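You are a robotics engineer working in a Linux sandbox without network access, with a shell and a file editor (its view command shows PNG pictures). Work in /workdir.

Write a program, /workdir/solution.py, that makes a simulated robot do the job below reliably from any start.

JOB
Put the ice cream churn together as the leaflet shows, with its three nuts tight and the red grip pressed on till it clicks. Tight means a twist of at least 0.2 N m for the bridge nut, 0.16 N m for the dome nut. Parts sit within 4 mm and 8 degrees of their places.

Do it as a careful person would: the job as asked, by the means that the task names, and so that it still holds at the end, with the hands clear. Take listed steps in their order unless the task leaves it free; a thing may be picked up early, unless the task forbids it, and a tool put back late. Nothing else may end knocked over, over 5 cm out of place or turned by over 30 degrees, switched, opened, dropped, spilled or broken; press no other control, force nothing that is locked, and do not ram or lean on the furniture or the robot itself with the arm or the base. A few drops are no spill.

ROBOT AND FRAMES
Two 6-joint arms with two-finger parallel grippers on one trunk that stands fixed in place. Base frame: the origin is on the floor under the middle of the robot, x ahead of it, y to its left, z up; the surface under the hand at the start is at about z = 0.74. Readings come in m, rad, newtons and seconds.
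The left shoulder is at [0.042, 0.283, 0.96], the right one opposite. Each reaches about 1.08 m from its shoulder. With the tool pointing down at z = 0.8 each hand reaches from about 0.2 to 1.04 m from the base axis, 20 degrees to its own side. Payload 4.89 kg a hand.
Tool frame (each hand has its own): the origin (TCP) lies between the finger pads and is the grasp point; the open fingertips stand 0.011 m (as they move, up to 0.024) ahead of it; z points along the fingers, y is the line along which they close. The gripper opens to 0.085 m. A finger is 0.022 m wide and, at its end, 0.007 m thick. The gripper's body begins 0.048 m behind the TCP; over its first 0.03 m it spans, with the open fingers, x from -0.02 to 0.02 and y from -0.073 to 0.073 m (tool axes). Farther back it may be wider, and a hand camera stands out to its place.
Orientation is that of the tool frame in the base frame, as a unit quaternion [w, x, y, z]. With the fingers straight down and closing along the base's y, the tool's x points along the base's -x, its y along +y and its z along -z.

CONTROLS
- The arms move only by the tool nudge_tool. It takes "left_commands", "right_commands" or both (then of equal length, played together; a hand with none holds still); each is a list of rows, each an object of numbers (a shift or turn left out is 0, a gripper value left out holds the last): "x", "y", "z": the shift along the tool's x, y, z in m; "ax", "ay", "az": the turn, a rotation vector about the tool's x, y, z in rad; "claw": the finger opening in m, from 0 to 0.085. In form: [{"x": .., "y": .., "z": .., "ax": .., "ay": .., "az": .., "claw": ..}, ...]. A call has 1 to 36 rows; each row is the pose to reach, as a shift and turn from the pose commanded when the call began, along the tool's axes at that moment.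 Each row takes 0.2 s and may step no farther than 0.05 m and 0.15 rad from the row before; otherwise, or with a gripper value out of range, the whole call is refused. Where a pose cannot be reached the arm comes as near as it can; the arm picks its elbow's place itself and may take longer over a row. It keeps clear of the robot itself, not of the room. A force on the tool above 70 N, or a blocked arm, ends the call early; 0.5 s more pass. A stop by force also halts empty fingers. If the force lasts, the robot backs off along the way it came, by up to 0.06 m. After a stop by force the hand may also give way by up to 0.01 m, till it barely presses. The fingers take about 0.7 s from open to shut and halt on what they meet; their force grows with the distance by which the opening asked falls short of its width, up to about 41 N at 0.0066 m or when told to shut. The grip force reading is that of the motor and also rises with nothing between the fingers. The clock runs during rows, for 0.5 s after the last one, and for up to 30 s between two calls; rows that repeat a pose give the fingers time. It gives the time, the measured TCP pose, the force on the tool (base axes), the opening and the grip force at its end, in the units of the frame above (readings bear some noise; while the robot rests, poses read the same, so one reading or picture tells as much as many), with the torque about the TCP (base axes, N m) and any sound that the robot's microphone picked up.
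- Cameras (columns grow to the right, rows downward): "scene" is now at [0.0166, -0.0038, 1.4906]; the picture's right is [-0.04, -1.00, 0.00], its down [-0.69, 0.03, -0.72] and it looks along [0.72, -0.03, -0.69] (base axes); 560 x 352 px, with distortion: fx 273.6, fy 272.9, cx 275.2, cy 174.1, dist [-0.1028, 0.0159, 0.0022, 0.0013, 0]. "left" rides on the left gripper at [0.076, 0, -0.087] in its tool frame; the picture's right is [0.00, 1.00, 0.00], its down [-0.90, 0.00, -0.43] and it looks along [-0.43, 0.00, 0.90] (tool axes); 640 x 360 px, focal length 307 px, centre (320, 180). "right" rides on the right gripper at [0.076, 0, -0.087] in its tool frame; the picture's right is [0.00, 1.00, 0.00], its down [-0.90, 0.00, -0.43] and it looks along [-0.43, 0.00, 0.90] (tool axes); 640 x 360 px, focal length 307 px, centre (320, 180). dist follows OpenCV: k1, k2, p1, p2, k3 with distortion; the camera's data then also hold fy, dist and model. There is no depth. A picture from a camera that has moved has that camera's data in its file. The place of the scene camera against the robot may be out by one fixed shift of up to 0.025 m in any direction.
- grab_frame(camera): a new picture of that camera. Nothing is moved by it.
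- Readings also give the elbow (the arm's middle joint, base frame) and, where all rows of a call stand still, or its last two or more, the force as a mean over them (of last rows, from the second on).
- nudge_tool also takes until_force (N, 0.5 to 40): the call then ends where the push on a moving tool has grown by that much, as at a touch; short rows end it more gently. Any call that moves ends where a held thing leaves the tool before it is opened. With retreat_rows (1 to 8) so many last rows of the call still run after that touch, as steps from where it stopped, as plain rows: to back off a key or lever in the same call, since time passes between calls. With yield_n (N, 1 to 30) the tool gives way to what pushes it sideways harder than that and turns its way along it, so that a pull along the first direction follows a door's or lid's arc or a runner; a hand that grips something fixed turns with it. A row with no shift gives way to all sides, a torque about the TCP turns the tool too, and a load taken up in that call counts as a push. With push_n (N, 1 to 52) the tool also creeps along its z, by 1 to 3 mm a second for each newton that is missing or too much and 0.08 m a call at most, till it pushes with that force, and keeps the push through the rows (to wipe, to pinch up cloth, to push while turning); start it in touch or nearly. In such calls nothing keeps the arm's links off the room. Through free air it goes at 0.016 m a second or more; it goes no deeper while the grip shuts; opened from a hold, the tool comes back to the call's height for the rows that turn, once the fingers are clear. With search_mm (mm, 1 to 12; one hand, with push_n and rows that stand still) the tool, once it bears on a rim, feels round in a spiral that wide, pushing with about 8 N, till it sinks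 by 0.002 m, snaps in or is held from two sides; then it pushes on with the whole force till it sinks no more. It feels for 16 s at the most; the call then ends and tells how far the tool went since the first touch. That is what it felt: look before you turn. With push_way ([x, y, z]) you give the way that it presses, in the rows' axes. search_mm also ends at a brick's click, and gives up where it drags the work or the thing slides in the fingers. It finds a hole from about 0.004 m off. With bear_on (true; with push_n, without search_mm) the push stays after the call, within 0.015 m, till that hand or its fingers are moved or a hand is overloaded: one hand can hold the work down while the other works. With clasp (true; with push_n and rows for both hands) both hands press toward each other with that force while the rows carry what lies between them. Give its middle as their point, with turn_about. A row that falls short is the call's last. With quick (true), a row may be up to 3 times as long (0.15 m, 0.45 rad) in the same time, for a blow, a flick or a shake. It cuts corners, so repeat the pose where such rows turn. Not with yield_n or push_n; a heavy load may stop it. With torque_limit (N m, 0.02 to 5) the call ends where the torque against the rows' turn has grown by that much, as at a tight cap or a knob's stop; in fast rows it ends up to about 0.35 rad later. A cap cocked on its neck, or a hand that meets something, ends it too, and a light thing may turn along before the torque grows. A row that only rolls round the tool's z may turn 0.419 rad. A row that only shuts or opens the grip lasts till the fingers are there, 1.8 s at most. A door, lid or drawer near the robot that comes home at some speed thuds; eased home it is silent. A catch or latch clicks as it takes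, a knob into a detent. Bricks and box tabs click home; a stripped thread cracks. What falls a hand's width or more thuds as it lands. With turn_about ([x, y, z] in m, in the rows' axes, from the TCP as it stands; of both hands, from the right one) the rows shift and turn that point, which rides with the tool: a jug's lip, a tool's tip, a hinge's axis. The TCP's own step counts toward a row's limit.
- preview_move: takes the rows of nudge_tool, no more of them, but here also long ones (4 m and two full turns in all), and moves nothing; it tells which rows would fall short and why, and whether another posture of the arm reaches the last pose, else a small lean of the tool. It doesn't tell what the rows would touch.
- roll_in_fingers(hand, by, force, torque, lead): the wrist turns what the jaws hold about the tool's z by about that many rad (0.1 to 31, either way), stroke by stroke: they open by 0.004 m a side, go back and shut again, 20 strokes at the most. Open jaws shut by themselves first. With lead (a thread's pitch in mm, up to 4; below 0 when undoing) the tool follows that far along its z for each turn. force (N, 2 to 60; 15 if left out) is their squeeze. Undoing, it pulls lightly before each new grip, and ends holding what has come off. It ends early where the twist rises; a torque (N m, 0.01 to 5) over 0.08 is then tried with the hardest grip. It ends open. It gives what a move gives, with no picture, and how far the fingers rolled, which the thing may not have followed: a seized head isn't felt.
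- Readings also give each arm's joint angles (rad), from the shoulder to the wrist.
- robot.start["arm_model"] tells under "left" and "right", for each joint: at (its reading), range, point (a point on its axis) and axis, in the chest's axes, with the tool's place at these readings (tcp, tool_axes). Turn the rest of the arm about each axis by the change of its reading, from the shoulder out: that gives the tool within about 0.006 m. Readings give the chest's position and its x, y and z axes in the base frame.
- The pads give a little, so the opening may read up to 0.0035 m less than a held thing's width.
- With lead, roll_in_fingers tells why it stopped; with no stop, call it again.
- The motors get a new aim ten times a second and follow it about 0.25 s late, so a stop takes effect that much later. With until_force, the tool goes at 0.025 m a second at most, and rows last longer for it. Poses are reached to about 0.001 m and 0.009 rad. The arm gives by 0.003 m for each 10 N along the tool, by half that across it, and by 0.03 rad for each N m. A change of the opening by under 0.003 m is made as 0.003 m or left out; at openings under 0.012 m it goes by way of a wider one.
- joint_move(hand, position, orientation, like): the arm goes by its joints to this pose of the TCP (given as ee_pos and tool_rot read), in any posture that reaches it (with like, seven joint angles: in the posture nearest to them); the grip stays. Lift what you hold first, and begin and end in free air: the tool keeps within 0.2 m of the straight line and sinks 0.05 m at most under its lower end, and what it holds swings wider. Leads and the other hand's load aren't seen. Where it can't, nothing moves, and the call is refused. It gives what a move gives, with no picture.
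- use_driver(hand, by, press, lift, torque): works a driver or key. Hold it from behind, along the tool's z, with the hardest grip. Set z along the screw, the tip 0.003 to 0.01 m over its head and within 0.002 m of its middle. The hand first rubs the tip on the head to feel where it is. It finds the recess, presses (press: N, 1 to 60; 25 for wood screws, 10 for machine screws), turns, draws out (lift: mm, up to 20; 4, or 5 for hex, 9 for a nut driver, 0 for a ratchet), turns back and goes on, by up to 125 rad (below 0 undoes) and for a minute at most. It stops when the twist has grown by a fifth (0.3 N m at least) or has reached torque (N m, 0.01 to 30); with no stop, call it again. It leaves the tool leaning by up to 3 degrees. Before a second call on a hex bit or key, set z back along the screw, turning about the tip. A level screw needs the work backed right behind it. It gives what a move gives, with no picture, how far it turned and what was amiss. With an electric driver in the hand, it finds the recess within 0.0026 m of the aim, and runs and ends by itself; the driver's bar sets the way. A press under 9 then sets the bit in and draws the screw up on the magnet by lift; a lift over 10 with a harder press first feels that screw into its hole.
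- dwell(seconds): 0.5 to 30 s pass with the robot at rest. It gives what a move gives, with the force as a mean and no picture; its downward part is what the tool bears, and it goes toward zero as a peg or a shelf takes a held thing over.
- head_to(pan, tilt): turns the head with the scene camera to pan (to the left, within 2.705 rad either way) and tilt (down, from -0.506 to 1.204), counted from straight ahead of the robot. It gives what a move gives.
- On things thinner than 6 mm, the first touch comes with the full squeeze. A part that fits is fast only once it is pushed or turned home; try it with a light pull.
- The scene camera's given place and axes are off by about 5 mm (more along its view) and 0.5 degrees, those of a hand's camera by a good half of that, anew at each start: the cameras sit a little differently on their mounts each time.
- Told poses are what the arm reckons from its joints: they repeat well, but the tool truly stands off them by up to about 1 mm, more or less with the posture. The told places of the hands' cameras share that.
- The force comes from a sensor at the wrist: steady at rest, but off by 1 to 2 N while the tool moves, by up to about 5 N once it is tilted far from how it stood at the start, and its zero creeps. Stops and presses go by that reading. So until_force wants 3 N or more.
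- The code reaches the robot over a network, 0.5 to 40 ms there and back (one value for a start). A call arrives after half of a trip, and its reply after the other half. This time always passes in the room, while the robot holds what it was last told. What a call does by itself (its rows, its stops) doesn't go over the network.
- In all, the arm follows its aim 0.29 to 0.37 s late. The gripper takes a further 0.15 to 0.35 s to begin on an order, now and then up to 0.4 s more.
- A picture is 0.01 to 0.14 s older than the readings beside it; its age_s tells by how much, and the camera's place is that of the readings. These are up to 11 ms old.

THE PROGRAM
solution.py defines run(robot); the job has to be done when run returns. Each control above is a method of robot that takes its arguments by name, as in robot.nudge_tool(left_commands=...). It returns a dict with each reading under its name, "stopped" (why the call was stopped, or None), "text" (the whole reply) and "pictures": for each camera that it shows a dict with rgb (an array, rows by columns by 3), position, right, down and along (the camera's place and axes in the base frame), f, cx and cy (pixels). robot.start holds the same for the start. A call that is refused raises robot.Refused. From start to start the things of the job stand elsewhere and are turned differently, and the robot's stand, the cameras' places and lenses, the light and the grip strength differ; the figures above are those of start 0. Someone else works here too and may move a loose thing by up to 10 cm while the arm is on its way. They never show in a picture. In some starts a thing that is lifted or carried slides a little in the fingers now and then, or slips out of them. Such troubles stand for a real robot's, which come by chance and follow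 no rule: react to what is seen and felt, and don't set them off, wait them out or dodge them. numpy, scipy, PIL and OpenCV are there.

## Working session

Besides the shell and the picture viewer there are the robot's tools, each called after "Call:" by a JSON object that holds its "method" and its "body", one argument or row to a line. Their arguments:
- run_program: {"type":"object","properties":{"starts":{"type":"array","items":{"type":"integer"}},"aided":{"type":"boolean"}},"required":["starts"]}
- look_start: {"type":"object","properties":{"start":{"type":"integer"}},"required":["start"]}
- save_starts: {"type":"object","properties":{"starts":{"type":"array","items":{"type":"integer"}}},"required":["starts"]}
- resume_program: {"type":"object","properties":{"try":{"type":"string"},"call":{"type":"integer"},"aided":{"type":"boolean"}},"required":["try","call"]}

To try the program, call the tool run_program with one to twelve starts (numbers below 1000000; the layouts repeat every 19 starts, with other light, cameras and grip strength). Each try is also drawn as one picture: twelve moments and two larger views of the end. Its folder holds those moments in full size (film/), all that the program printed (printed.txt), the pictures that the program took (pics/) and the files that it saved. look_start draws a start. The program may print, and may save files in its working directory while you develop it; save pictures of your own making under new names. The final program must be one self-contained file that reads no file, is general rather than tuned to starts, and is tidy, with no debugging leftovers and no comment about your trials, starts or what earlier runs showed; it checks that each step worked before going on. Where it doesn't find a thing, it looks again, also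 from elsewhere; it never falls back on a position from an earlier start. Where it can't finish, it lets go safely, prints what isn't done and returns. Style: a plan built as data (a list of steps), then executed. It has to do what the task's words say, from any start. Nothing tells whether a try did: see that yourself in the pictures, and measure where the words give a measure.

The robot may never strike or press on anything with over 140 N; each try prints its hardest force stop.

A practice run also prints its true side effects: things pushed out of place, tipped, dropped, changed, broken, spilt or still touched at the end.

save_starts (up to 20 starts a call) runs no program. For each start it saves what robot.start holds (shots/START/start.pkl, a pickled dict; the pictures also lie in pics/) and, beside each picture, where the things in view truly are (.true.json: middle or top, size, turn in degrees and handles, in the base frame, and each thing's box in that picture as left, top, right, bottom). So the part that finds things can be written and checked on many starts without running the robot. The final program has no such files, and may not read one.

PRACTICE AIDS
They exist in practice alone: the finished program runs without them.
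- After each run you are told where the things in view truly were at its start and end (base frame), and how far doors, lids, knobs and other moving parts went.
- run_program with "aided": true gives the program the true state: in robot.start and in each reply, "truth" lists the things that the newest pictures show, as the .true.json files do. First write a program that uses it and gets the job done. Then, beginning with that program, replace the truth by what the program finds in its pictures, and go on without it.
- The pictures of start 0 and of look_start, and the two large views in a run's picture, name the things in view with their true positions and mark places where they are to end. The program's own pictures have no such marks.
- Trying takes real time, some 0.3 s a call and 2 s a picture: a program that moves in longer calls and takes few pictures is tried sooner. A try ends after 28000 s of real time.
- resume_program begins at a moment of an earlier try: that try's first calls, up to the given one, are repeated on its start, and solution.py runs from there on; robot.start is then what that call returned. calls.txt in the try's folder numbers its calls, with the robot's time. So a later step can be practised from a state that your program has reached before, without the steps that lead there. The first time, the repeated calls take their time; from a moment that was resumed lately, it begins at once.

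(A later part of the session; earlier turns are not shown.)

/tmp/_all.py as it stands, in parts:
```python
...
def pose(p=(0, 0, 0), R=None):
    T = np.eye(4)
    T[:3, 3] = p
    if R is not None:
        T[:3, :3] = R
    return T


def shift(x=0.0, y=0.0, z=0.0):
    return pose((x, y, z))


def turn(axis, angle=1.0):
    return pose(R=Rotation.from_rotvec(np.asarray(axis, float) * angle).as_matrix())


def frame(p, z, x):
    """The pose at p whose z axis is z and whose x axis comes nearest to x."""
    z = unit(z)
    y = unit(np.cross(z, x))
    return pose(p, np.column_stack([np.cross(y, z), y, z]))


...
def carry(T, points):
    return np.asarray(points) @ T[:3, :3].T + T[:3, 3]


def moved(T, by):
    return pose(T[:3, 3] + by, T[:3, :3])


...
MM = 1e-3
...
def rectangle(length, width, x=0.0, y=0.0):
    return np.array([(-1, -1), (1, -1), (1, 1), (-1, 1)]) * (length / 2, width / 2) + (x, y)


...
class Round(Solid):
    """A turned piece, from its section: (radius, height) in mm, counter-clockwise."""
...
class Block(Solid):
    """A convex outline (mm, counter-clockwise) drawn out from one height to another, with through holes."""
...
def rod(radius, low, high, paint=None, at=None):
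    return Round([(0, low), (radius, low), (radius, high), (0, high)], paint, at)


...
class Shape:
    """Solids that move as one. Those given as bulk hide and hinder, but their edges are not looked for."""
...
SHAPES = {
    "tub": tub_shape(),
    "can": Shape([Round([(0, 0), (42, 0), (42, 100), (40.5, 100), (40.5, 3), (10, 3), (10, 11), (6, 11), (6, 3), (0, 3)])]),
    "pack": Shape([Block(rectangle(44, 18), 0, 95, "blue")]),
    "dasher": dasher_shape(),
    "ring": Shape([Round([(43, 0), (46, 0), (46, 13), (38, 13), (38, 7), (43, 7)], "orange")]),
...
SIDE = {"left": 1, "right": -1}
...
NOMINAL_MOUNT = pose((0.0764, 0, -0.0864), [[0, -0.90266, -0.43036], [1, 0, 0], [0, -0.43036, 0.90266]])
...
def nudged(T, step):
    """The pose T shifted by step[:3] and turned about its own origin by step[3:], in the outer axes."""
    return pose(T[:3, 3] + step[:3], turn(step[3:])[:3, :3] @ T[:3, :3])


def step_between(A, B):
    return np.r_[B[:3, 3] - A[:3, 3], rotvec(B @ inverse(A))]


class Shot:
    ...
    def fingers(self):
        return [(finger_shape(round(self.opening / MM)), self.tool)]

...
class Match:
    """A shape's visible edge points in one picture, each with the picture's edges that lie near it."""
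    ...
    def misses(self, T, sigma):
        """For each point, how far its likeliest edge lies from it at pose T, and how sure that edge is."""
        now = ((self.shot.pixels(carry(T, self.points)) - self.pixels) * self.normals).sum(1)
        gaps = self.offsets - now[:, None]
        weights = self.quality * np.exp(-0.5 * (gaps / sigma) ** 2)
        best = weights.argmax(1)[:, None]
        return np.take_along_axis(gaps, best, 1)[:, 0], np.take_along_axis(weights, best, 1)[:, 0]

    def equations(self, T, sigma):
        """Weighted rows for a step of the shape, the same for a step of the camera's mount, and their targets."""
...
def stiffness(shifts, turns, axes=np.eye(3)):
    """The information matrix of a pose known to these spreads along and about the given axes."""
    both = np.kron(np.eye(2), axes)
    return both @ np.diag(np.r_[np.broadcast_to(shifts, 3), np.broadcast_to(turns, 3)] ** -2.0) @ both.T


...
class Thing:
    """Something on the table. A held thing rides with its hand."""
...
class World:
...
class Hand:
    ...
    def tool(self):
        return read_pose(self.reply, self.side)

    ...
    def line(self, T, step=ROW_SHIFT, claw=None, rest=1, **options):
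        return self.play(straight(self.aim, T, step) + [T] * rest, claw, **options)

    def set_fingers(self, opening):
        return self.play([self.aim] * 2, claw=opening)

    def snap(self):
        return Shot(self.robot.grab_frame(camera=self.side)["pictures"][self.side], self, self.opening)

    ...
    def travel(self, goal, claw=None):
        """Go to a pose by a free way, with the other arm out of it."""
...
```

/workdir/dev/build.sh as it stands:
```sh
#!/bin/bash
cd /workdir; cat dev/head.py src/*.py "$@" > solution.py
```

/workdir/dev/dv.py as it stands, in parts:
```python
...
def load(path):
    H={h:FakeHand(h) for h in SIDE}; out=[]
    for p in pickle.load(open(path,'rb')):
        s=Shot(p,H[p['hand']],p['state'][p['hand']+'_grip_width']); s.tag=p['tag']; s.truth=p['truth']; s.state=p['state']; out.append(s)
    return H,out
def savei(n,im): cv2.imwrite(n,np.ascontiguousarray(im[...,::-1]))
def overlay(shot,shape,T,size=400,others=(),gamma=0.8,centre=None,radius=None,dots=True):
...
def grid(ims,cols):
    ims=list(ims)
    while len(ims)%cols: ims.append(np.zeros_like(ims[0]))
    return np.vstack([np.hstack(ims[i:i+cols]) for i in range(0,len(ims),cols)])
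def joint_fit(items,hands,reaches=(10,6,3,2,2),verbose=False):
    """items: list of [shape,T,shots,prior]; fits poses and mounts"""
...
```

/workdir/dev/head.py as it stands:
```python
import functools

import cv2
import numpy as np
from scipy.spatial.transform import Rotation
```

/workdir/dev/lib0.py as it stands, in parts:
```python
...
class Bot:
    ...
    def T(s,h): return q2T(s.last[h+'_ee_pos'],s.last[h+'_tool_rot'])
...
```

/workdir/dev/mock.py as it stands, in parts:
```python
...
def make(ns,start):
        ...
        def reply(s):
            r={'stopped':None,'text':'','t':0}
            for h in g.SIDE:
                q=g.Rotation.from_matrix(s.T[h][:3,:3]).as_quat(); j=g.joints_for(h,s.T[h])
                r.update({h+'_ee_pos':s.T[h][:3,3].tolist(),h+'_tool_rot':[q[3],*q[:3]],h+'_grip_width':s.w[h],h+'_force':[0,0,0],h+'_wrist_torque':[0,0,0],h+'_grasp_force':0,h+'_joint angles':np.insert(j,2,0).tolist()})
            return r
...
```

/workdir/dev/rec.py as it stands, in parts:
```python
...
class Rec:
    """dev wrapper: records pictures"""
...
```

```bash
cd /workdir && nproc && free -g && python3 -V && python3 -c "import numpy,scipy,cv2;print(numpy.__version__,scipy.__version__,cv2.__version__)"; pip list 2>/dev/null | head -40; ls start0/pics shots/0/pics runs/006_start12 ; cat shots/0/pics/000_scene.true.json | head -c 3000
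```

```text
2
               total        used        free      shared  buff/cache   available
Mem:               3           0           3           0           0           3
Swap:              0           0           0
Python 3.13.15
2.3.5 1.16.1 4.12.0
runs/006_start12:
calls.txt
film
film.png
pics
printed.txt
shots.pkl
solution.py

shots/0/pics:
000_left.json
000_left.png
000_left.true.json
000_right.json
000_right.png
000_right.true.json
000_scene.json
000_scene.png
000_scene.true.json

start0/pics:
000_left.json
000_left.png
000_right.json
000_right.png
000_scene.json
000_scene.png
{"time_s": 0.0, "things": [{"name": "churn tub", "centre": [0.895, 0.034, 0.82], "size": [0.23, 0.184, 0.161], "yaw": -13.0, "tilt": 0, "foot_top_z": [0.74, 0.901], "box": [231, 109, 276, 169]}, {"name": "cream can", "centre": [0.861, 0.227, 0.798], "size": [0.084, 0.084, 0.1], "yaw": -90.0, "tilt": 0, "foot_top_z": [0.748, 0.848], "box": [192, 134, 218, 167]}, {"name": "freezer pack", "centre": [0.946, 0.465, 0.787], "size": [0.044, 0.018, 0.095], "yaw": 88.0, "tilt": 0, "foot_top_z": [0.74, 0.835]}, {"name": "freezer pack", "centre": [0.934, 0.292, 0.787], "size": [0.044, 0.018, 0.095], "yaw": -96.0, "tilt": 0, "foot_top_z": [0.74, 0.835], "box": [186, 131, 197, 140]}, {"name": "freezer pack", "centre": [0.797, 0.545, 0.749], "size": [0.044, 0.018, 0.095], "yaw": -2.0, "tilt": 90, "foot_top_z": [0.74, 0.758], "box": [113, 167, 140, 177]}, {"name": "freezer pack", "centre": [0.816, 0.342, 0.795], "size": [0.044, 0.018, 0.095], "yaw": -90.0, "tilt": 0, "foot_top_z": [0.748, 0.843], "box": [168, 149, 183, 169]}, {"name": "churn dasher", "centre": [0.918, -0.284, 0.836], "size": [0.072, 0.072, 0.177], "yaw": -84.0, "tilt": 0, "foot_top_z": [0.748, 0.925], "box": [321, 113, 340, 151]}, {"name":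 "rim ring", "centre": [0.741, 0.229, 0.754], "size": [0.094, 0.092, 0.013], "yaw": -90.0, "tilt": 0, "foot_top_z": [0.748, 0.761], "box": [189, 169, 215, 189]}, {"name": "churn lid", "centre": [0.726, 0.377, 0.76], "size": [0.09, 0.09, 0.025], "yaw": -90.0, "tilt": 0, "foot_top_z": [0.748, 0.773], "box": [150, 174, 175, 192]}, {"name": "churn bridge", "centre": [0.633, 0.317, 0.761], "size": [0.234, 0.034, 0.01], "yaw": -90.0, "tilt": 0, "foot_top_z": [0.756, 0.766], "box": [138, 195, 206, 206]}, {"name": "brass bush", "centre": [0.674, -0.292, 0.758], "size": [0.026, 0.025, 0.02], "yaw": -37.0, "tilt": 0, "foot_top_z": [0.748, 0.768], "box": [340, 185, 347, 192]}, {"name": "short spacer", "centre": [0.815, -0.339, 0.754], "size": [0.021, 0.021, 0.012], "yaw": 29.0, "tilt": 0, "foot_top_z": [0.748, 0.759]}, {"name": "churn crank", "centre": [0.856, -0.424, 0.764], "size": [0.078, 0.025, 0.033], "yaw": -160.0, "tilt": 0, "foot_top_z": [0.748, 0.781], "box": [357, 150, 372, 164]}, {"name": "bridge nut", "centre": [0.717, -0.193, 0.757], "size": [0.028, 0.028, 0.018], "yaw": -54.0, "tilt": 0, "foot_top_z": [0.748, 0.766], "box": [310, 177, 318, 185]}, {"name": "bridge nut", "centre": [0.612, -0.241, 0.749], "size": [0.028, 0.028, 0.018], "yaw": -76.0, "tilt": 0, "foot_top_z": [0.74, 0.758], "box": [328, 200, 336, 207]}, {"name": "dome nut", "centre": [0.87, -0.174, 0.758], "size": [0.024, 0.024, 0.02], "yaw": -123.0, "tilt": 0, "foot_top_z": [0.748, 0.767], "box": [302, 152, 308, 159]}]}
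```

View /workdir/start0/pics/000_scene.png

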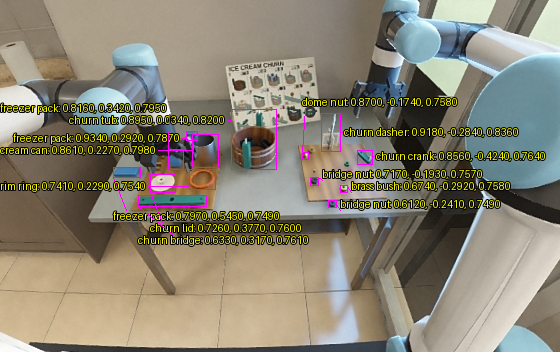

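```bash
cd /workdir && ls -lat v | head -40; cat runs/006_start15/printed.txt | tail -30; cat > /tmp/a.py <<'E'
exec(open('/workdir/dev/dv.py').read())
for r in ('004_start10','006_start12','006_start15'):
    try:
        H,S=load(f'/workdir/runs/{r}/shots.pkl'); print(r,[(i,s.tag,s.hand.side[0]) for i,s in enumerate(S)])
    except Exception as e: print(r,e)
E
python3 /tmp/a.py
```

```text
total 7980
-rw-r--r-- 1 agent agent 1583729 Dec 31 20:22 b.png
-rw-r--r-- 1 agent agent 1392753 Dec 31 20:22 a.png
drwxr-xr-x 9 agent agent    4096 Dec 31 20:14 ..
-rw-r--r-- 1 agent agent 2544751 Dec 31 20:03 m1.png
drwxr-xr-x 2 agent agent    4096 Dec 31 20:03 .
-rw-r--r-- 1 agent agent 2629855 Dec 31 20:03 m0.png
left [-0.   0.1 -0.5  1.  -2.4 -0.3] [ 0.4  0.1 -1.1  1.  -3.7  0.2]
left [ 0.7 -0.1 -0.3  1.6  0.9  1.2] [ 1.2 -0.2 -0.9  1.2  0.8  1. ]
left [ 0.2 -0.3  0.1 -2.   0.  -0. ] [ 0.9 -0.2 -0.8 -2.7 -0.9  0.5]
left [-0.1  0.  -0.2  4.3  0.  -3.1] [ 0.7 -0.1 -0.8  3.9  0.2 -4.8]
right [-0.4 -0.2 -0.5 -3.7 -0.6  0.7] [ 0.2 -0.4 -0.5 -3.1 -0.1 -0.7]
right [-0.2 -0.2 -0.5  2.9 -0.  -0.4] [ 0.6 -0.3 -0.6  2.5 -0.2 -0.6]
right [-0.2  0.3 -0.2  0.1  3.4 -2.1] [ 0.3 -0.1 -0.3  0.5  3.2 -1.8]
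right [-0.2 -0.3 -0.1  0.6 -2.9 -1.8] [ 0.3 -0.4 -0.1  0.7 -3.4 -2.2]
spacer the right hand was stopped on its way: stopped in row 5 (right hand): the arm was blocked (forearm on something outside); the commanded pose is now the measured one
crank the right hand was stopped on its way: stopped in row 2 (right hand): the arm was blocked; the commanded pose is now the measured one
(0.5, 0, 0) [-0.02  0.   -0.12  0.22  0.22  1.06] [-0.68  0.43 -0.04 -0.83  0.4   1.78]
(1, 0, 0) [ 0.77 -0.01 -0.22  0.24  0.31  0.96] [-0.37  0.34  0.07 -0.85  0.31  1.87]
(1, 0.5, 0) [ 0.78  0.   -0.22  0.29  0.27  1.01] [-0.37  0.33  0.07 -0.9   0.35  1.82]
(0, 0, 0) [-0.02  0.18 -0.12  0.27  0.27  0.8 ] [-0.77  0.25 -0.13 -0.88  0.35  2.04]
(0, 0, 2) [-0.32  0.08  1.78  0.31  0.27  0.71] [-0.37  0.35  0.27 -0.92  0.35  2.13]
(0, 0, 0) [-0.13  0.16 -0.13  0.1   0.4   0.71] [-0.56  0.17  0.08 -0.71  0.22  2.13]
(0, -3, 0) [ 0.   -2.83 -0.1   0.14 -0.05  0.73] [-0.7   0.06  0.14 -0.76  0.67  2.11]
(0, 0, -30) [ -0.49   0.28 -30.19   0.22  -0.09   0.85] [-0.41  0.05  0.04 -0.83  0.71  1.99]
(0, 0, 0) [-0.2   0.32 -0.5   0.5   0.04  0.96] [-0.59  0.12  0.25 -1.12  0.58  1.88]
real 158.52401995658875 65
004_start10 [(0, 'side', 'l'), (1, 'own', 'r'), (2, 'side', 'l'), (3, 'own', 'r'), (4, 'side', 'l'), (5, 'own', 'r'), (6, 'side', 'l'), (7, 'own', 'r'), (8, 'side', 'l'), (9, 'own', 'r'), (10, 'front', 'l'), (11, 'front', 'l'), (12, 'front', 'l'), (13, 'front', 'l'), (14, 'front', 'l'), (15, 'tub', 'l'), (16, 'tub', 'l'), (17, 'tub', 'l'), (18, 'tub', 'l'), (19, 'tub', 'l'), (20, 'tub', 'l'), (21, 'tub', 'r'), (22, 'tub', 'r'), (23, 'tub', 'r'), (24, 'tub', 'r'), (25, 'tub', 'r'), (26, 'tub', 'r'), (27, 'tub', 'r')]
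006_start12 [(0, 'survey', 'l'), (1, 'survey', 'l'), (2, 'survey', 'l'), (3, 'survey', 'l'), (4, 'survey', 'r'), (5, 'survey', 'r'), (6, 'tub', 'l'), (7, 'tub', 'l'), (8, 'tub', 'l'), (9, 'tub', 'l'), (10, 'tub', 'r'), (11, 'tub', 'r'), (12, 'tub', 'r'), (13, 'tub', 'r'), (14, 'can', 'l'), (15, 'can', 'l'), (16, 'can', 'l'), (17, 'pack', 'l'), (18, 'pack', 'l'), (19, 'pack', 'l'), (20, 'pack', 'l'), (21, 'pack', 'l'), (22, 'pack', 'l'), (23, 'pack', 'l'), (24, 'pack', 'l'), (25, 'pack', 'l'), (26, 'pack', 'l'), (27, 'pack', 'l'), (28, 'pack', 'l'), (29, 'dasher', 'r'), (30, 'dasher', 'r'), (31, 'dasher', 'r'), (32, 'ring', 'l'), (33, 'ring', 'l'), (34, 'ring', 'l'), (35, 'lid', 'l'), (36, 'lid', 'l'), (37, 'lid', 'l'), (38, 'bridge', 'l'), (39, 'bridge', 'l'), (40, 'bridge', 'l'), (41, 'bush', 'r'), (42, 'bush', 'r'), (43, 'bush', 'r'), (44, 'spacer', 'r'), (45, 'spacer', 'r'), (46, 'spacer', 'r'), (47, 'crank', 'r'), (48, 'crank', 'r'), (49, 'crank', 'r'), (50, 'nut', 'r'), (51, 'nut', 'r'), (52, 'nut', 'r'), (53, 'grip', 'r'), (54, 'grip', 'r'), (55, 'grip', 'r'), (56, 'step', 'r'), (57, 'step', 'r'), (58, 'step', 'r'), (59, 'step', 'r'), (60, 'step', 'r'), (61, 'step', 'r'), (62, 'step', 'r'), (63, 'step', 'r'), (64, 'step', 'r'), (65, 'step', 'r')]
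006_start15 [(0, 'survey', 'l'), (1, 'survey', 'l'), (2, 'survey', 'l'), (3, 'survey', 'l'), (4, 'survey', 'r'), (5, 'survey', 'r'), (6, 'tub', 'l'), (7, 'tub', 'l'), (8, 'tub', 'l'), (9, 'tub', 'l'), (10, 'tub', 'r'), (11, 'tub', 'r'), (12, 'tub', 'r'), (13, 'tub', 'r'), (14, 'can', 'l'), (15, 'can', 'l'), (16, 'can', 'l'), (17, 'pack', 'l'), (18, 'pack', 'l'), (19, 'pack', 'l'), (20, 'pack', 'l'), (21, 'pack', 'l'), (22, 'pack', 'l'), (23, 'pack', 'l'), (24, 'pack', 'l'), (25, 'pack', 'l'), (26, 'pack', 'l'), (27, 'pack', 'l'), (28, 'pack', 'l'), (29, 'dasher', 'r'), (30, 'dasher', 'r'), (31, 'dasher', 'r'), (32, 'ring', 'l'), (33, 'ring', 'l'), (34, 'ring', 'l'), (35, 'lid', 'l'), (36, 'lid', 'l'), (37, 'lid', 'l'), (38, 'bridge', 'l'), (39, 'bridge', 'l'), (40, 'bridge', 'l'), (41, 'bush', 'r'), (42, 'bush', 'r'), (43, 'bush', 'r'), (44, 'spacer', 'r'), (45, 'spacer', 'r'), (46, 'nut', 'r'), (47, 'nut', 'r'), (48, 'nut', 'r'), (49, 'nut', 'r'), (50, 'nut', 'r'), (51, 'nut', 'r'), (52, 'dome', 'r'), (53, 'dome', 'r'), (54, 'dome', 'r'), (55, 'step', 'r'), (56, 'step', 'r'), (57, 'step', 'r'), (58, 'step', 'r'), (59, 'step', 'r'), (60, 'step', 'r'), (61, 'step', 'r'), (62, 'step', 'r'), (63, 'step', 'r'), (64, 'step', 'r')]
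```

```bash
cd /workdir && cat > /tmp/a.py <<'E'
exec(open('/workdir/dev/dv.py').read())
H,S=load('/workdir/runs/006_start15/shots.pkl')
savei('v/a.png',grid([S[i].rgb for i in (0,2,3,4,6,7,10,12,14)],3))
E
python3 /tmp/a.py
```

```text
(no output)
```

View /workdir/v/a.png

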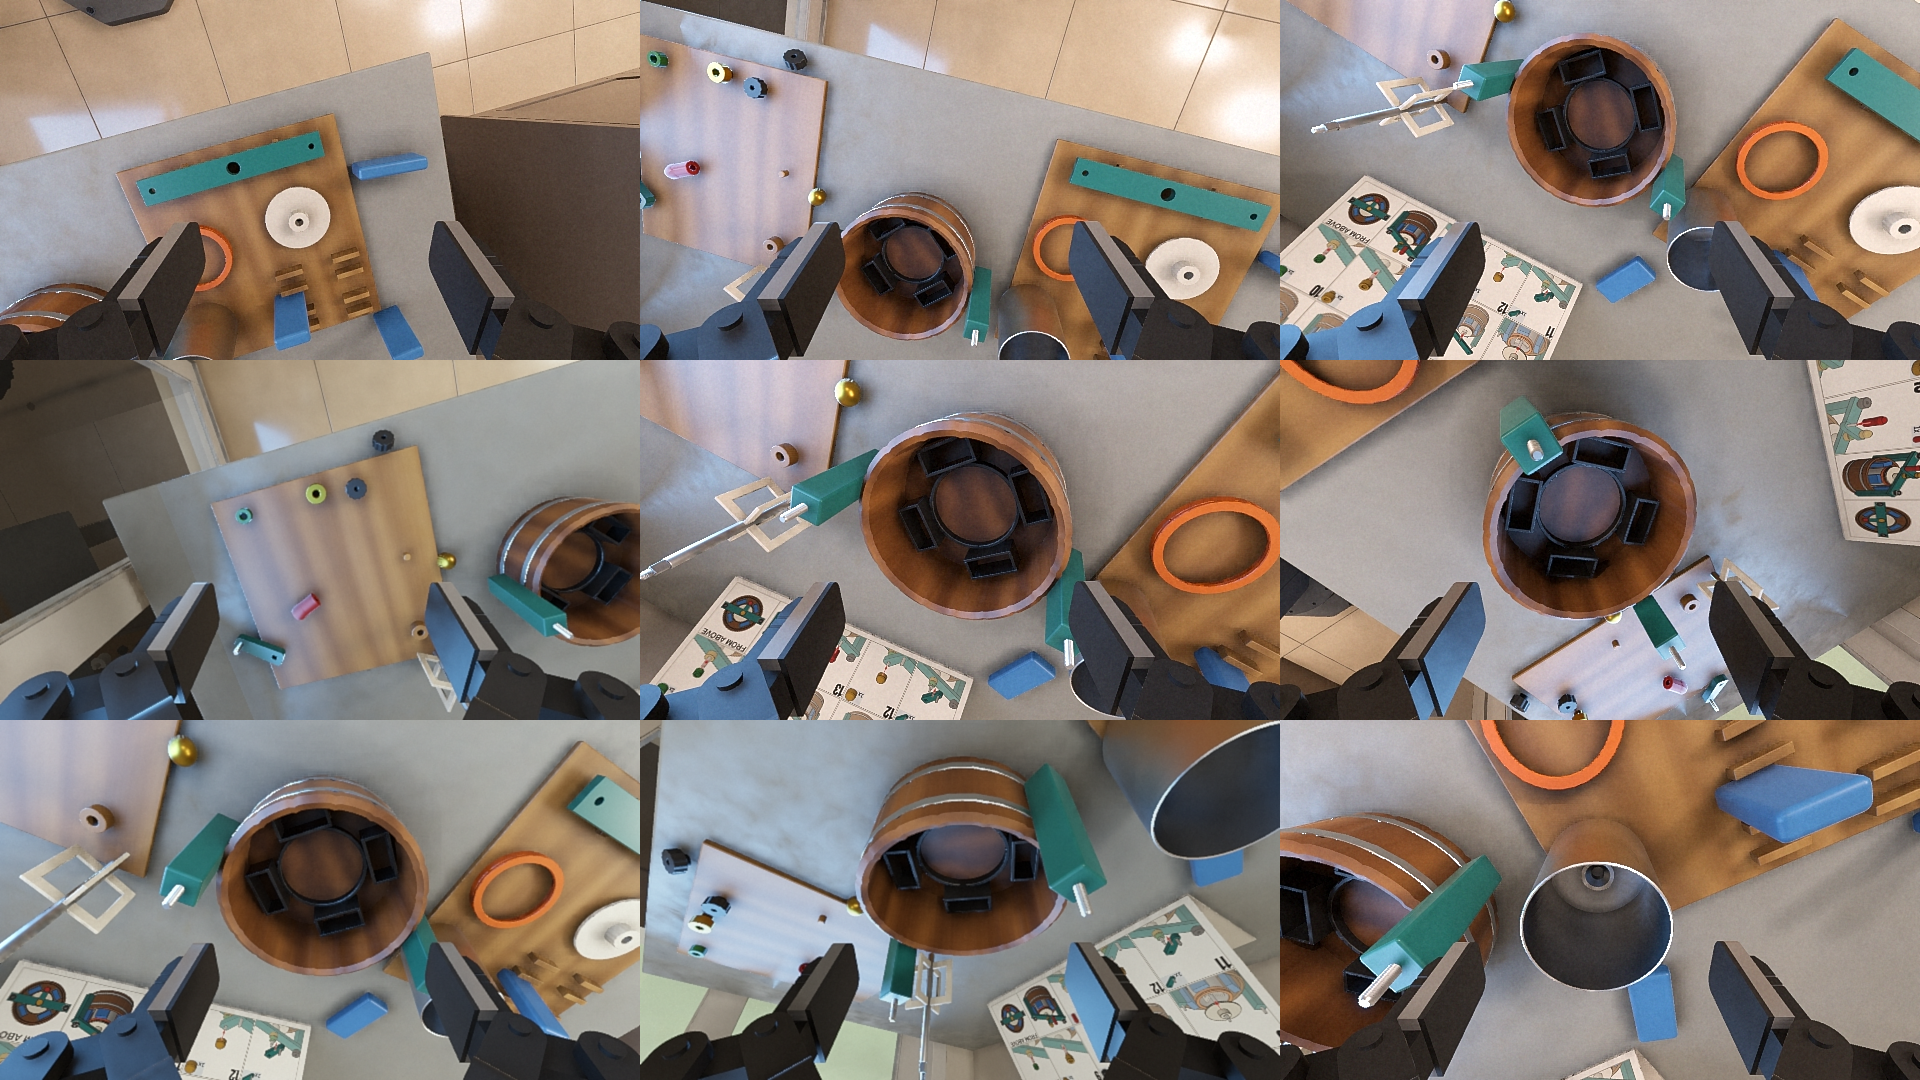

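```bash
cd /workdir && cat > dev/t1.py <<'E'
def run(robot):
    robot=Rec(robot)
    W=World(); H={h:Hand(robot,h,W) for h in SIDE}; H['left'].other=H['right']; H['right'].other=H['left']
    t=robot.truth['churn tub']; T=pose((*t['centre'][:2],0.74))@turn(Z,np.radians(t['yaw']))
    W.things.append(Thing('tub',T))
    h=H['left']; p=carry(T,(-0.104,0,0.122))
    G=frame(p,-Z,-T[:3,0])
    h.travel(moved(G,0.07*Z),0.05); print(h.line(G,0.02)); h.set_fingers(0); print(h.reply['text'])
    print(robot.dwell(seconds=1)['text'])
    for k in range(1,4):
        print(h.line(moved(G,(-0.05*k,0,0)),0.01,rest=0),h.force,h.reply['left_wrist_torque'])
    G=h.aim
    print(h.line(moved(G,0.02*Z),0.004)); print(robot.dwell(seconds=1)['text']); h.snap(); print(robot.now[0])
    print(h.line(G,0.004),h.force)
    for k in range(1,3):
        print(h.line(G@turn(Z,0.35*k),rest=0),h.force,h.reply['left_wrist_torque'])
    h.set_fingers(0.06); h.line(moved(h.aim,0.08*Z)); h.snap(); print(robot.now[0])
E
dev/build.sh dev/rec.py dev/t1.py
```

```text
(no output)
```

Call:
{"method": "run_program", "body": {
  "starts": [0],
  "aided": true
}}

```text
start 0: the program ran to its end; ended at 25 s after 16 calls; force stops 0; side effects: none; picture: runs/007_start0/film.png
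truly, at the start (base frame, m): churn tub middle [0.895, 0.034, 0.82], turned -13.0 degrees; cream can middle [0.861, 0.227, 0.798], turned -90.0 degrees; freezer pack middle [0.946, 0.465, 0.787], turned 88.0 degrees; freezer pack middle [0.934, 0.292, 0.787], turned -96.0 degrees; freezer pack middle [0.797, 0.545, 0.749], turned -2.0 degrees; freezer pack middle [0.816, 0.342, 0.795], turned -90.0 degrees; churn dasher middle [0.918, -0.284, 0.836], turned -84.0 degrees; rim ring middle [0.741, 0.229, 0.754], turned -90.0 degrees; churn lid middle [0.726, 0.377, 0.76], turned -90.0 degrees; churn bridge middle [0.633, 0.317, 0.761], turned -90.0 degrees; brass bush middle [0.674, -0.292, 0.758], turned -37.0 degrees; short spacer middle [0.815, -0.339, 0.754], turned 29.0 degrees; churn crank middle [0.856, -0.424, 0.764], turned -160.0 degrees; bridge nut middle [0.717, -0.193, 0.757], turned -54.0 degrees; bridge nut middle [0.612, -0.241, 0.749], turned -76.0 degrees; dome nut middle [0.87, -0.174, 0.758], turned -123.0 degrees
truly, at the end (base frame, m): churn tub middle [0.731, -0.005, 0.82], turned -37.0 degrees; cream can middle [0.861, 0.227, 0.798], turned -90.0 degrees; freezer pack middle [0.946, 0.465, 0.787], turned 88.0 degrees; freezer pack middle [0.934, 0.292, 0.787], turned -96.0 degrees; freezer pack middle [0.797, 0.545, 0.749], turned -2.0 degrees; freezer pack middle [0.816, 0.342, 0.795], turned -90.0 degrees; churn dasher middle [0.918, -0.284, 0.836], turned -84.0 degrees; rim ring middle [0.741, 0.229, 0.754], turned -90.0 degrees; churn lid middle [0.726, 0.377, 0.76], turned -90.0 degrees; churn bridge middle [0.633, 0.317, 0.761], turned -90.0 degrees; brass bush middle [0.674, -0.292, 0.758], turned -37.0 degrees; short spacer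 middle [0.815, -0.339, 0.754], turned 29.0 degrees; churn crank middle [0.856, -0.424, 0.764], turned -160.0 degrees; bridge nut middle [0.717, -0.193, 0.757], turned -54.0 degrees; bridge nut middle [0.612, -0.241, 0.749], turned -76.0 degrees; dome nut middle [0.87, -0.174, 0.758], turned -123.0 degrees
0.0]
right_grip_width: 0.0851
right_grasp_force: 0.0
right_joint angles: [-0.061, 0.284, 0.0, 1.412, 1.698, 1.571, -0.059]
right_elbow: [0.1801, -0.42, 1.3681]
left joints allow a turn about the tool's z of: [3.142, -2.967]
chest position: [0.0001, 0.0, 0.96]
chest axes: [[1.0, 0.0, 0.0], [0.0, 1.0, 0.0], [0.0, 0.0, 1.0]]
head pan, tilt: [-0.037, 0.768]
t: 7.5
left_ee_pos: [0.7937, 0.0573, 0.8621]
left_tool_rot: [0.0, 0.111, 0.994, 0.001]
left_force: [0.4, -1.4, 0.4]
left_mean force: [-0.05, -1.19, 0.72]
left_wrist_torque: [-0.09, 0.14, 0.09]
left_grip_width: 0.0241
left_grasp_force: 40.5
left_joint angles: [0.295, 0.904, 0.0, 0.976, 1.878, 1.573, 0.073]
left_elbow: [0.377, 0.3161, 1.223]
right_ee_pos: [0.6756, -0.3229, 1.0764]
right_tool_rot: [0.0, 0.0, 1.0, 0.0]
right_force: [0.1, 0.4, 0.8]
right_mean force: [0.31, 0.47, 1.03]
right_wrist_torque: [-0.04, 0.02, 0.0]
right_grip_width: 0.0851
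right_grasp_force: 0.1
right_joint angles: [-0.061, 0.284, 0.0, 1.412, 1.698, 1.571, -0.059]
right_elbow: [0.1801, -0.42, 1.3681]
chest position: [0.0001, 0.0, 0.96]
chest axes: [[1.0, 0.0, 0.0], [0.0, 1.0, 0.0], [0.0, 0.0, 1.0]]
head pan, tilt: [-0.037, 0.768]
None [7.  1.8 0.7] [-0.09, -0.16, 0.29]
None [ 7.7  0.2 -0.4] [-0.07, -0.07, 0.21]
None [ 7.5  1.4 -0.2] [-0.03, -0.05, 0.22]
None
t: 16.6
left_ee_pos: [0.6442, 0.0581, 0.8822]
left_tool_rot: [-0.003, 0.112, 0.994, 0.002]
left_force: [1.3, 0.6, -9.3]
left_mean force: [1.39, 0.59, -9.5]
left_wrist_torque: [0.02, 0.22, 0.06]
left_grip_width: 0.0241
left_grasp_force: 41.2
left_joint angles: [0.36, 0.581, 0.0, 1.497, 2.07, 1.574, 0.136]
left_elbow: [0.276, 0.331, 1.3149]
right_ee_pos: [0.6759, -0.3229, 1.0763]
right_tool_rot: [0.0, 0.0, 1.0, 0.0]
right_force: [0.3, -0.2, 1.1]
right_mean force: [0.39, -0.25, 0.82]
right_wrist_torque: [0.05, 0.04, -0.01]
right_grip_width: 0.0851
right_grasp_force: 0.0
right_joint angles: [-0.061, 0.284, 0.0, 1.412, 1.698, 1.571, -0.059]
right_elbow: [0.1801, -0.42, 1.3681]
chest position: [0.0003, 0.0, 0.96]
chest axes: [[1.0, 0.0, -0.0002], [0.0, 1.0, 0.0], [0.0002, 0.0, 1.0]]
head pan, tilt: [-0.037, 0.768]
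{'name': 'churn tub', 'centre': [0.745, 0.036, 0.829], 'size': [0.23, 0.184, 0.161], 'yaw': -13.0, 'tilt': 6, 'foot_top_z': [0.736, 0.923]}
None [-7.1  2.2 -2.1]
None [ 1.3  5.4 -5.1] [0.06, 0.0, 0.9]
None [ 2.9  4.7 -6.3] [-0.02, 0.03, 0.81]
{'name': 'churn tub', 'centre': [0.731, -0.005, 0.82], 'size': [0.23, 0.184, 0.161], 'yaw': -37.0, 'tilt': 0, 'foot_top_z': [0.74, 0.901]}
```

```bash
cd /workdir && cat > /tmp/a.py <<'E'
exec(open('/workdir/dev/dv.py').read())
H,S=load('/workdir/runs/006_start15/shots.pkl')
S=[s for s in S if s.tag=='tub']
t=[t for t in S[0].truth if t['name']=='churn tub'][0]
T=pose((*t['centre'][:2],.74))@turn(Z,np.radians(t['yaw']))
it=[[SHAPES['tub'],T,S,stiffness((.001,.001,.0005),(.002,.002,.01))]]
joint_fit(it,H.values())
savei('v/a.png',grid([overlay(S[i],SHAPES['tub'],it[0][1],640,radius=0.11,gamma=0.6) for i in (0,1,2,3,4,6)],3))
E
python3 /tmp/a.py
```

```text
(no output)
```

View /workdir/v/a.png

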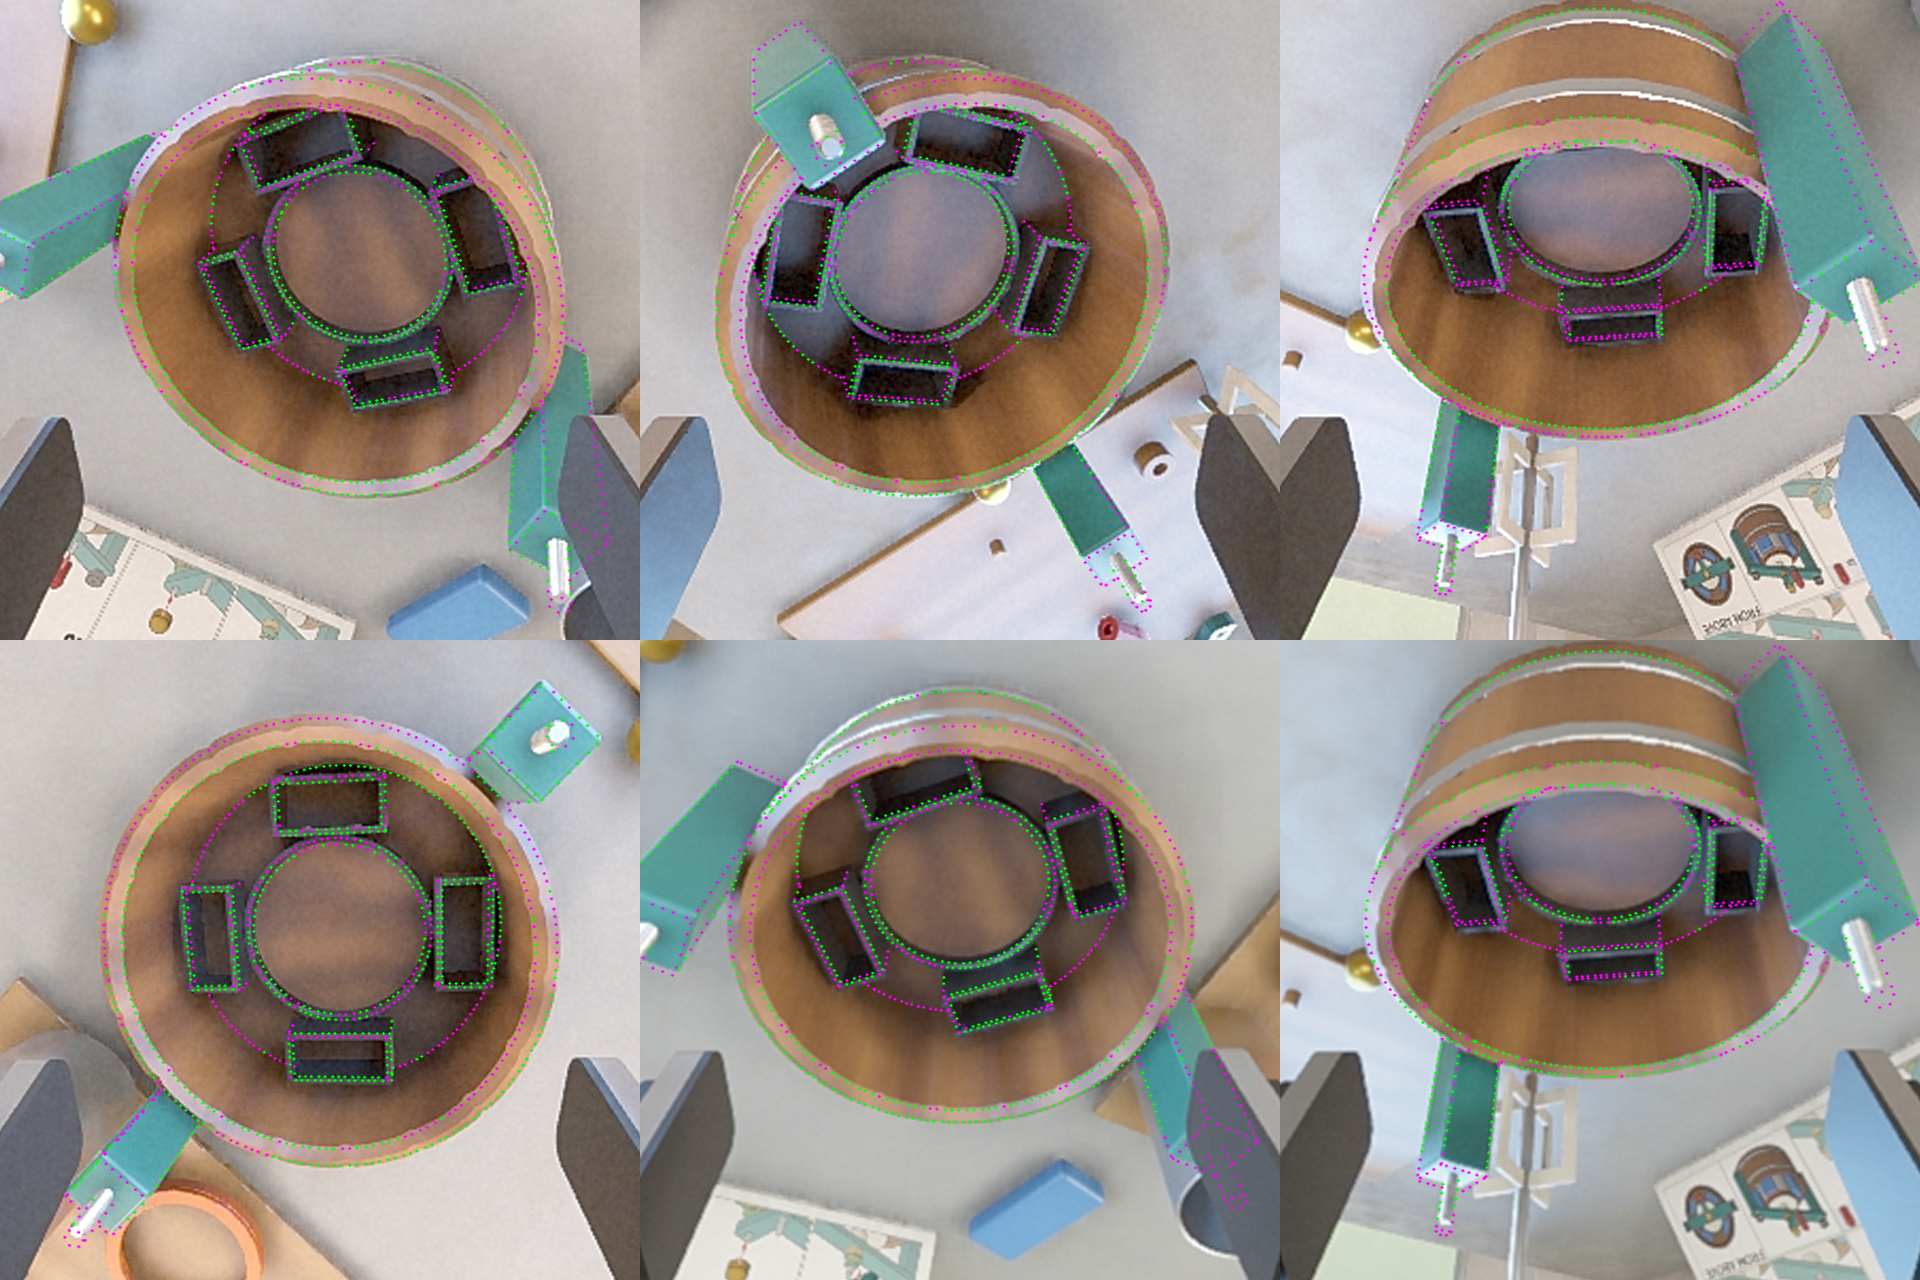

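```bash
cd /workdir && cat > dev/dims.py <<'E'
exec(open('/workdir/dev/dv.py').read())
from scipy.spatial import cKDTree
import scipy.sparse as sp, scipy.sparse.linalg as spl
def jac(make,dims):
    base=make(**dims); D=[]
    for k in dims:
        d=dict(dims); d[k]+=1e-4; s=make(**d)
        assert len(s.samples)==len(base.samples),k
        D.append((s.samples[:,0]-base.samples[:,0])/1e-4)
    return base,np.stack(D,-1),cKDTree(base.samples[:,0])
def solve(models,items,reaches=(8,5,3,2,2,2),dim_sd=2.0,shot_sd=(0.0004,0.0015),verbose=True,free_mount=True):
    """models: kind->[make,dims]; items: [kind,T,shots,prior,others]"""
    hands=list({id(s.hand):s.hand for it in items for s in it[2]}.values()); shots=list({id(s):s for it in items for s in it[2]}.values())
    for s in shots:
        if not hasattr(s,'tool0'): s.tool0=s.tool.copy()
    for k,m in models.items():
        m[1]={n:v+0.0013*(i+1)/7 for i,(n,v) in enumerate(m[1].items())}
    d0={k:dict(m[1]) for k,m in models.items()}; anchors=[it[1] for it in items]
    off={}; N=0
    for k,m in models.items(): off[k]=N; N+=len(m[1])
    for x in items+hands+shots: off[id(x)]=N; N+=6
    for reach in reaches:
      for rep in range(2):
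        J={k:jac(*m) for k,m in models.items()}
        H=np.zeros((N,N)); g=np.zeros(N); res=[]
        def prior(o,P,d): H[o:o+len(d),o:o+len(d)]+=P; g[o:o+len(d)]+=P@d
        for k,m in models.items(): prior(off[k],np.eye(len(m[1]))/dim_sd**2,np.array([d0[k][n]-v for n,v in m[1].items()]))
        for h in hands: prior(off[id(h)],stiffness(0.003,0.006) if free_mount else stiffness(1e-6,1e-6),step_between(h.mount,NOMINAL_MOUNT)*free_mount)
        for s in shots: prior(off[id(s)],stiffness(*shot_sd),step_between(s.tool,s.tool0))
        for it,A in zip(items,anchors):
            k,T,ss,P=it[:4]; shape,D,tree=J[k] if k in J else (SHAPES[k],None,None); prior(off[id(it)],P,step_between(T,A))
            for s in ss:
                m=Match(s,shape,T,reach,s.fingers()+(it[4] if len(it)>4 else []),spacing=2.0)
                if len(m)<6: continue
                a,b,t=m.equations(T,reach*(0.7,0.45)[rep]); w=carry(T,m.points); f=(2.0 if len(m)>200 else 1.3); a,b,t=a*f,b*f,t*f
                c=-np.hstack([a[:,:3],np.cross(w-s.tool[:3,3],a[:,:3])])
                idx=np.r_[off[id(it)]+np.arange(6),off[id(s.hand)]+np.arange(6),off[id(s)]+np.arange(6)]; R=np.hstack([a,b,c])
                if D is not None:
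                    e=np.einsum('ni,nik->nk',a[:,:3]@T[:3,:3],D[tree.query(m.points)[1]]); idx=np.r_[idx,off[k]+np.arange(e.shape[1])]; R=np.hstack([R,e])
                H[np.ix_(idx,idx)]+=R.T@R; g[idx]+=R.T@t; res.append(m.misses(T,1.0)[1].mean())
        d=np.linalg.solve(H,g)
        for k,m in models.items(): m[1]={n:v+d[off[k]+i] for i,(n,v) in enumerate(m[1].items())}
        for it in items: it[1]=nudged(it[1],d[off[id(it)]:][:6])
        for h in hands: h.mount=nudged(h.mount,d[off[id(h)]:][:6])
        for s in shots: s.tool=nudged(s.tool,d[off[id(s)]:][:6])
    sd=np.sqrt(np.diag(np.linalg.inv(H)))
    if verbose:
        for k,m in models.items(): print(k,' '.join('%s=%.2f(%.2f)'%(n,v,sd[off[k]+i]) for i,(n,v) in enumerate(m[1].items())))
        for h in hands: print(h.side,step_between(NOMINAL_MOUNT,h.mount)*1e3,sd[off[id(h)]:][:6]*1e3)
        print('shot rms',np.std([step_between(s.tool0,s.tool) for s in shots],0)*1e3,'agree',np.mean(res))
def truth_of(shots,name):
    return [t for s in shots for t in s.truth or [] if t['name']==name]
E
cat > /tmp/a.py <<'E'
exec(open('/workdir/dev/dims.py').read())
def tub(r0,r1,h,ri1,ri0,fl,pl,pw,span,pb,pt,sr,st,pr,ol,ow,il,iw,ph,si,so,sh):
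    solids = [Round([(0, 0), (r0, 0), (r1, h), (ri1, h), (ri0, fl), (0, fl)])]
    for x in (-span, span):
        solids += [Block(rectangle(pl, pw, x), pb, pt, "teal"), rod(sr, pt, st, at=shift(x * MM))]
    solids += [Block(rectangle(ol, ow), fl, ph, at=turn(Z, np.pi / 4 + k * np.pi / 2) @ shift(0, pr * MM), holes=[rectangle(il, iw)]) for k in range(4)]
    solids += [Round([(si, fl), (so, fl), (so, sh), (si, sh)])]
    return Shape(solids)
M={'tub':[tub,dict(r0=90,r1=92,h=80,ri1=83,ri0=82,fl=8,pl=22,pw=25,span=104,pb=20,pt=138,sr=3.2,st=159,pr=61,ol=51,ow=25,il=47,iw=21,ph=30,si=43,so=46,sh=16)]}
items=[]
for r in ('004_start10','006_start12','006_start15'):
    H,S=load(f'/workdir/runs/{r}/shots.pkl'); S=[s for s in S if s.tag=='tub']; t=truth_of(S,'churn tub')[0]
    T=pose((*t['centre'][:2],.74))@turn(Z,np.radians(t['yaw']))
    items.append(['tub',T,S,stiffness((.0005,.0005,.0002),(.0003,.0003,.005))])
solve(M,items)
sh=tub(**M['tub'][1])
savei('v/a.png',grid([overlay(it[2][i],sh,it[1],640,radius=0.11,gamma=0.6,others=it[2][i].fingers()) for it in items for i in (1,3)],3))
E
time python3 /tmp/a.py
```

```text
tub r0=88.10(0.26) r1=91.36(0.24) h=84.97(0.23) ri1=81.27(0.21) ri0=78.26(0.22) fl=14.44(0.38) pl=22.37(0.09) pw=22.95(0.09) span=102.50(0.27) pb=25.91(0.36) pt=139.37(0.33) sr=2.50(0.04) st=160.39(0.38) pr=60.42(0.16) ol=49.57(0.16) ow=23.24(0.09) il=49.26(0.16) iw=23.15(0.09) ph=36.30(0.22) si=42.65(0.12) so=46.24(0.13) sh=15.68(0.25)
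left [-1.068 -3.173  0.961 -3.07  -4.872 -2.122] [0.429 0.386 0.843 0.959 0.931 1.812]
right [ 1.19  -0.981 -3.836  2.489 -1.524 -3.231] [0.417 0.368 0.818 0.922 0.859 1.824]
left [-1.454 -1.254  2.531 -5.497  1.79  -0.133] [0.407 0.385 0.777 1.041 1.056 1.854]
right [-1.587  3.233  5.722  3.491  2.81   7.492] [0.422 0.34  0.772 0.99  1.116 1.778]
left [-8.065  1.022  3.697 -1.835  2.722 -2.347] [0.397 0.401 0.792 1.063 1.073 2.13 ]
right [-1.218  0.057 -2.866  6.043  0.855  2.026] [0.41  0.442 0.804 1.106 1.056 2.136]
shot rms [0.243 0.148 0.2   1.096 1.619 0.518] agree 0.5784082875353371
real	0m17.751s
user	0m22.130s
sys	0m0.412s
```

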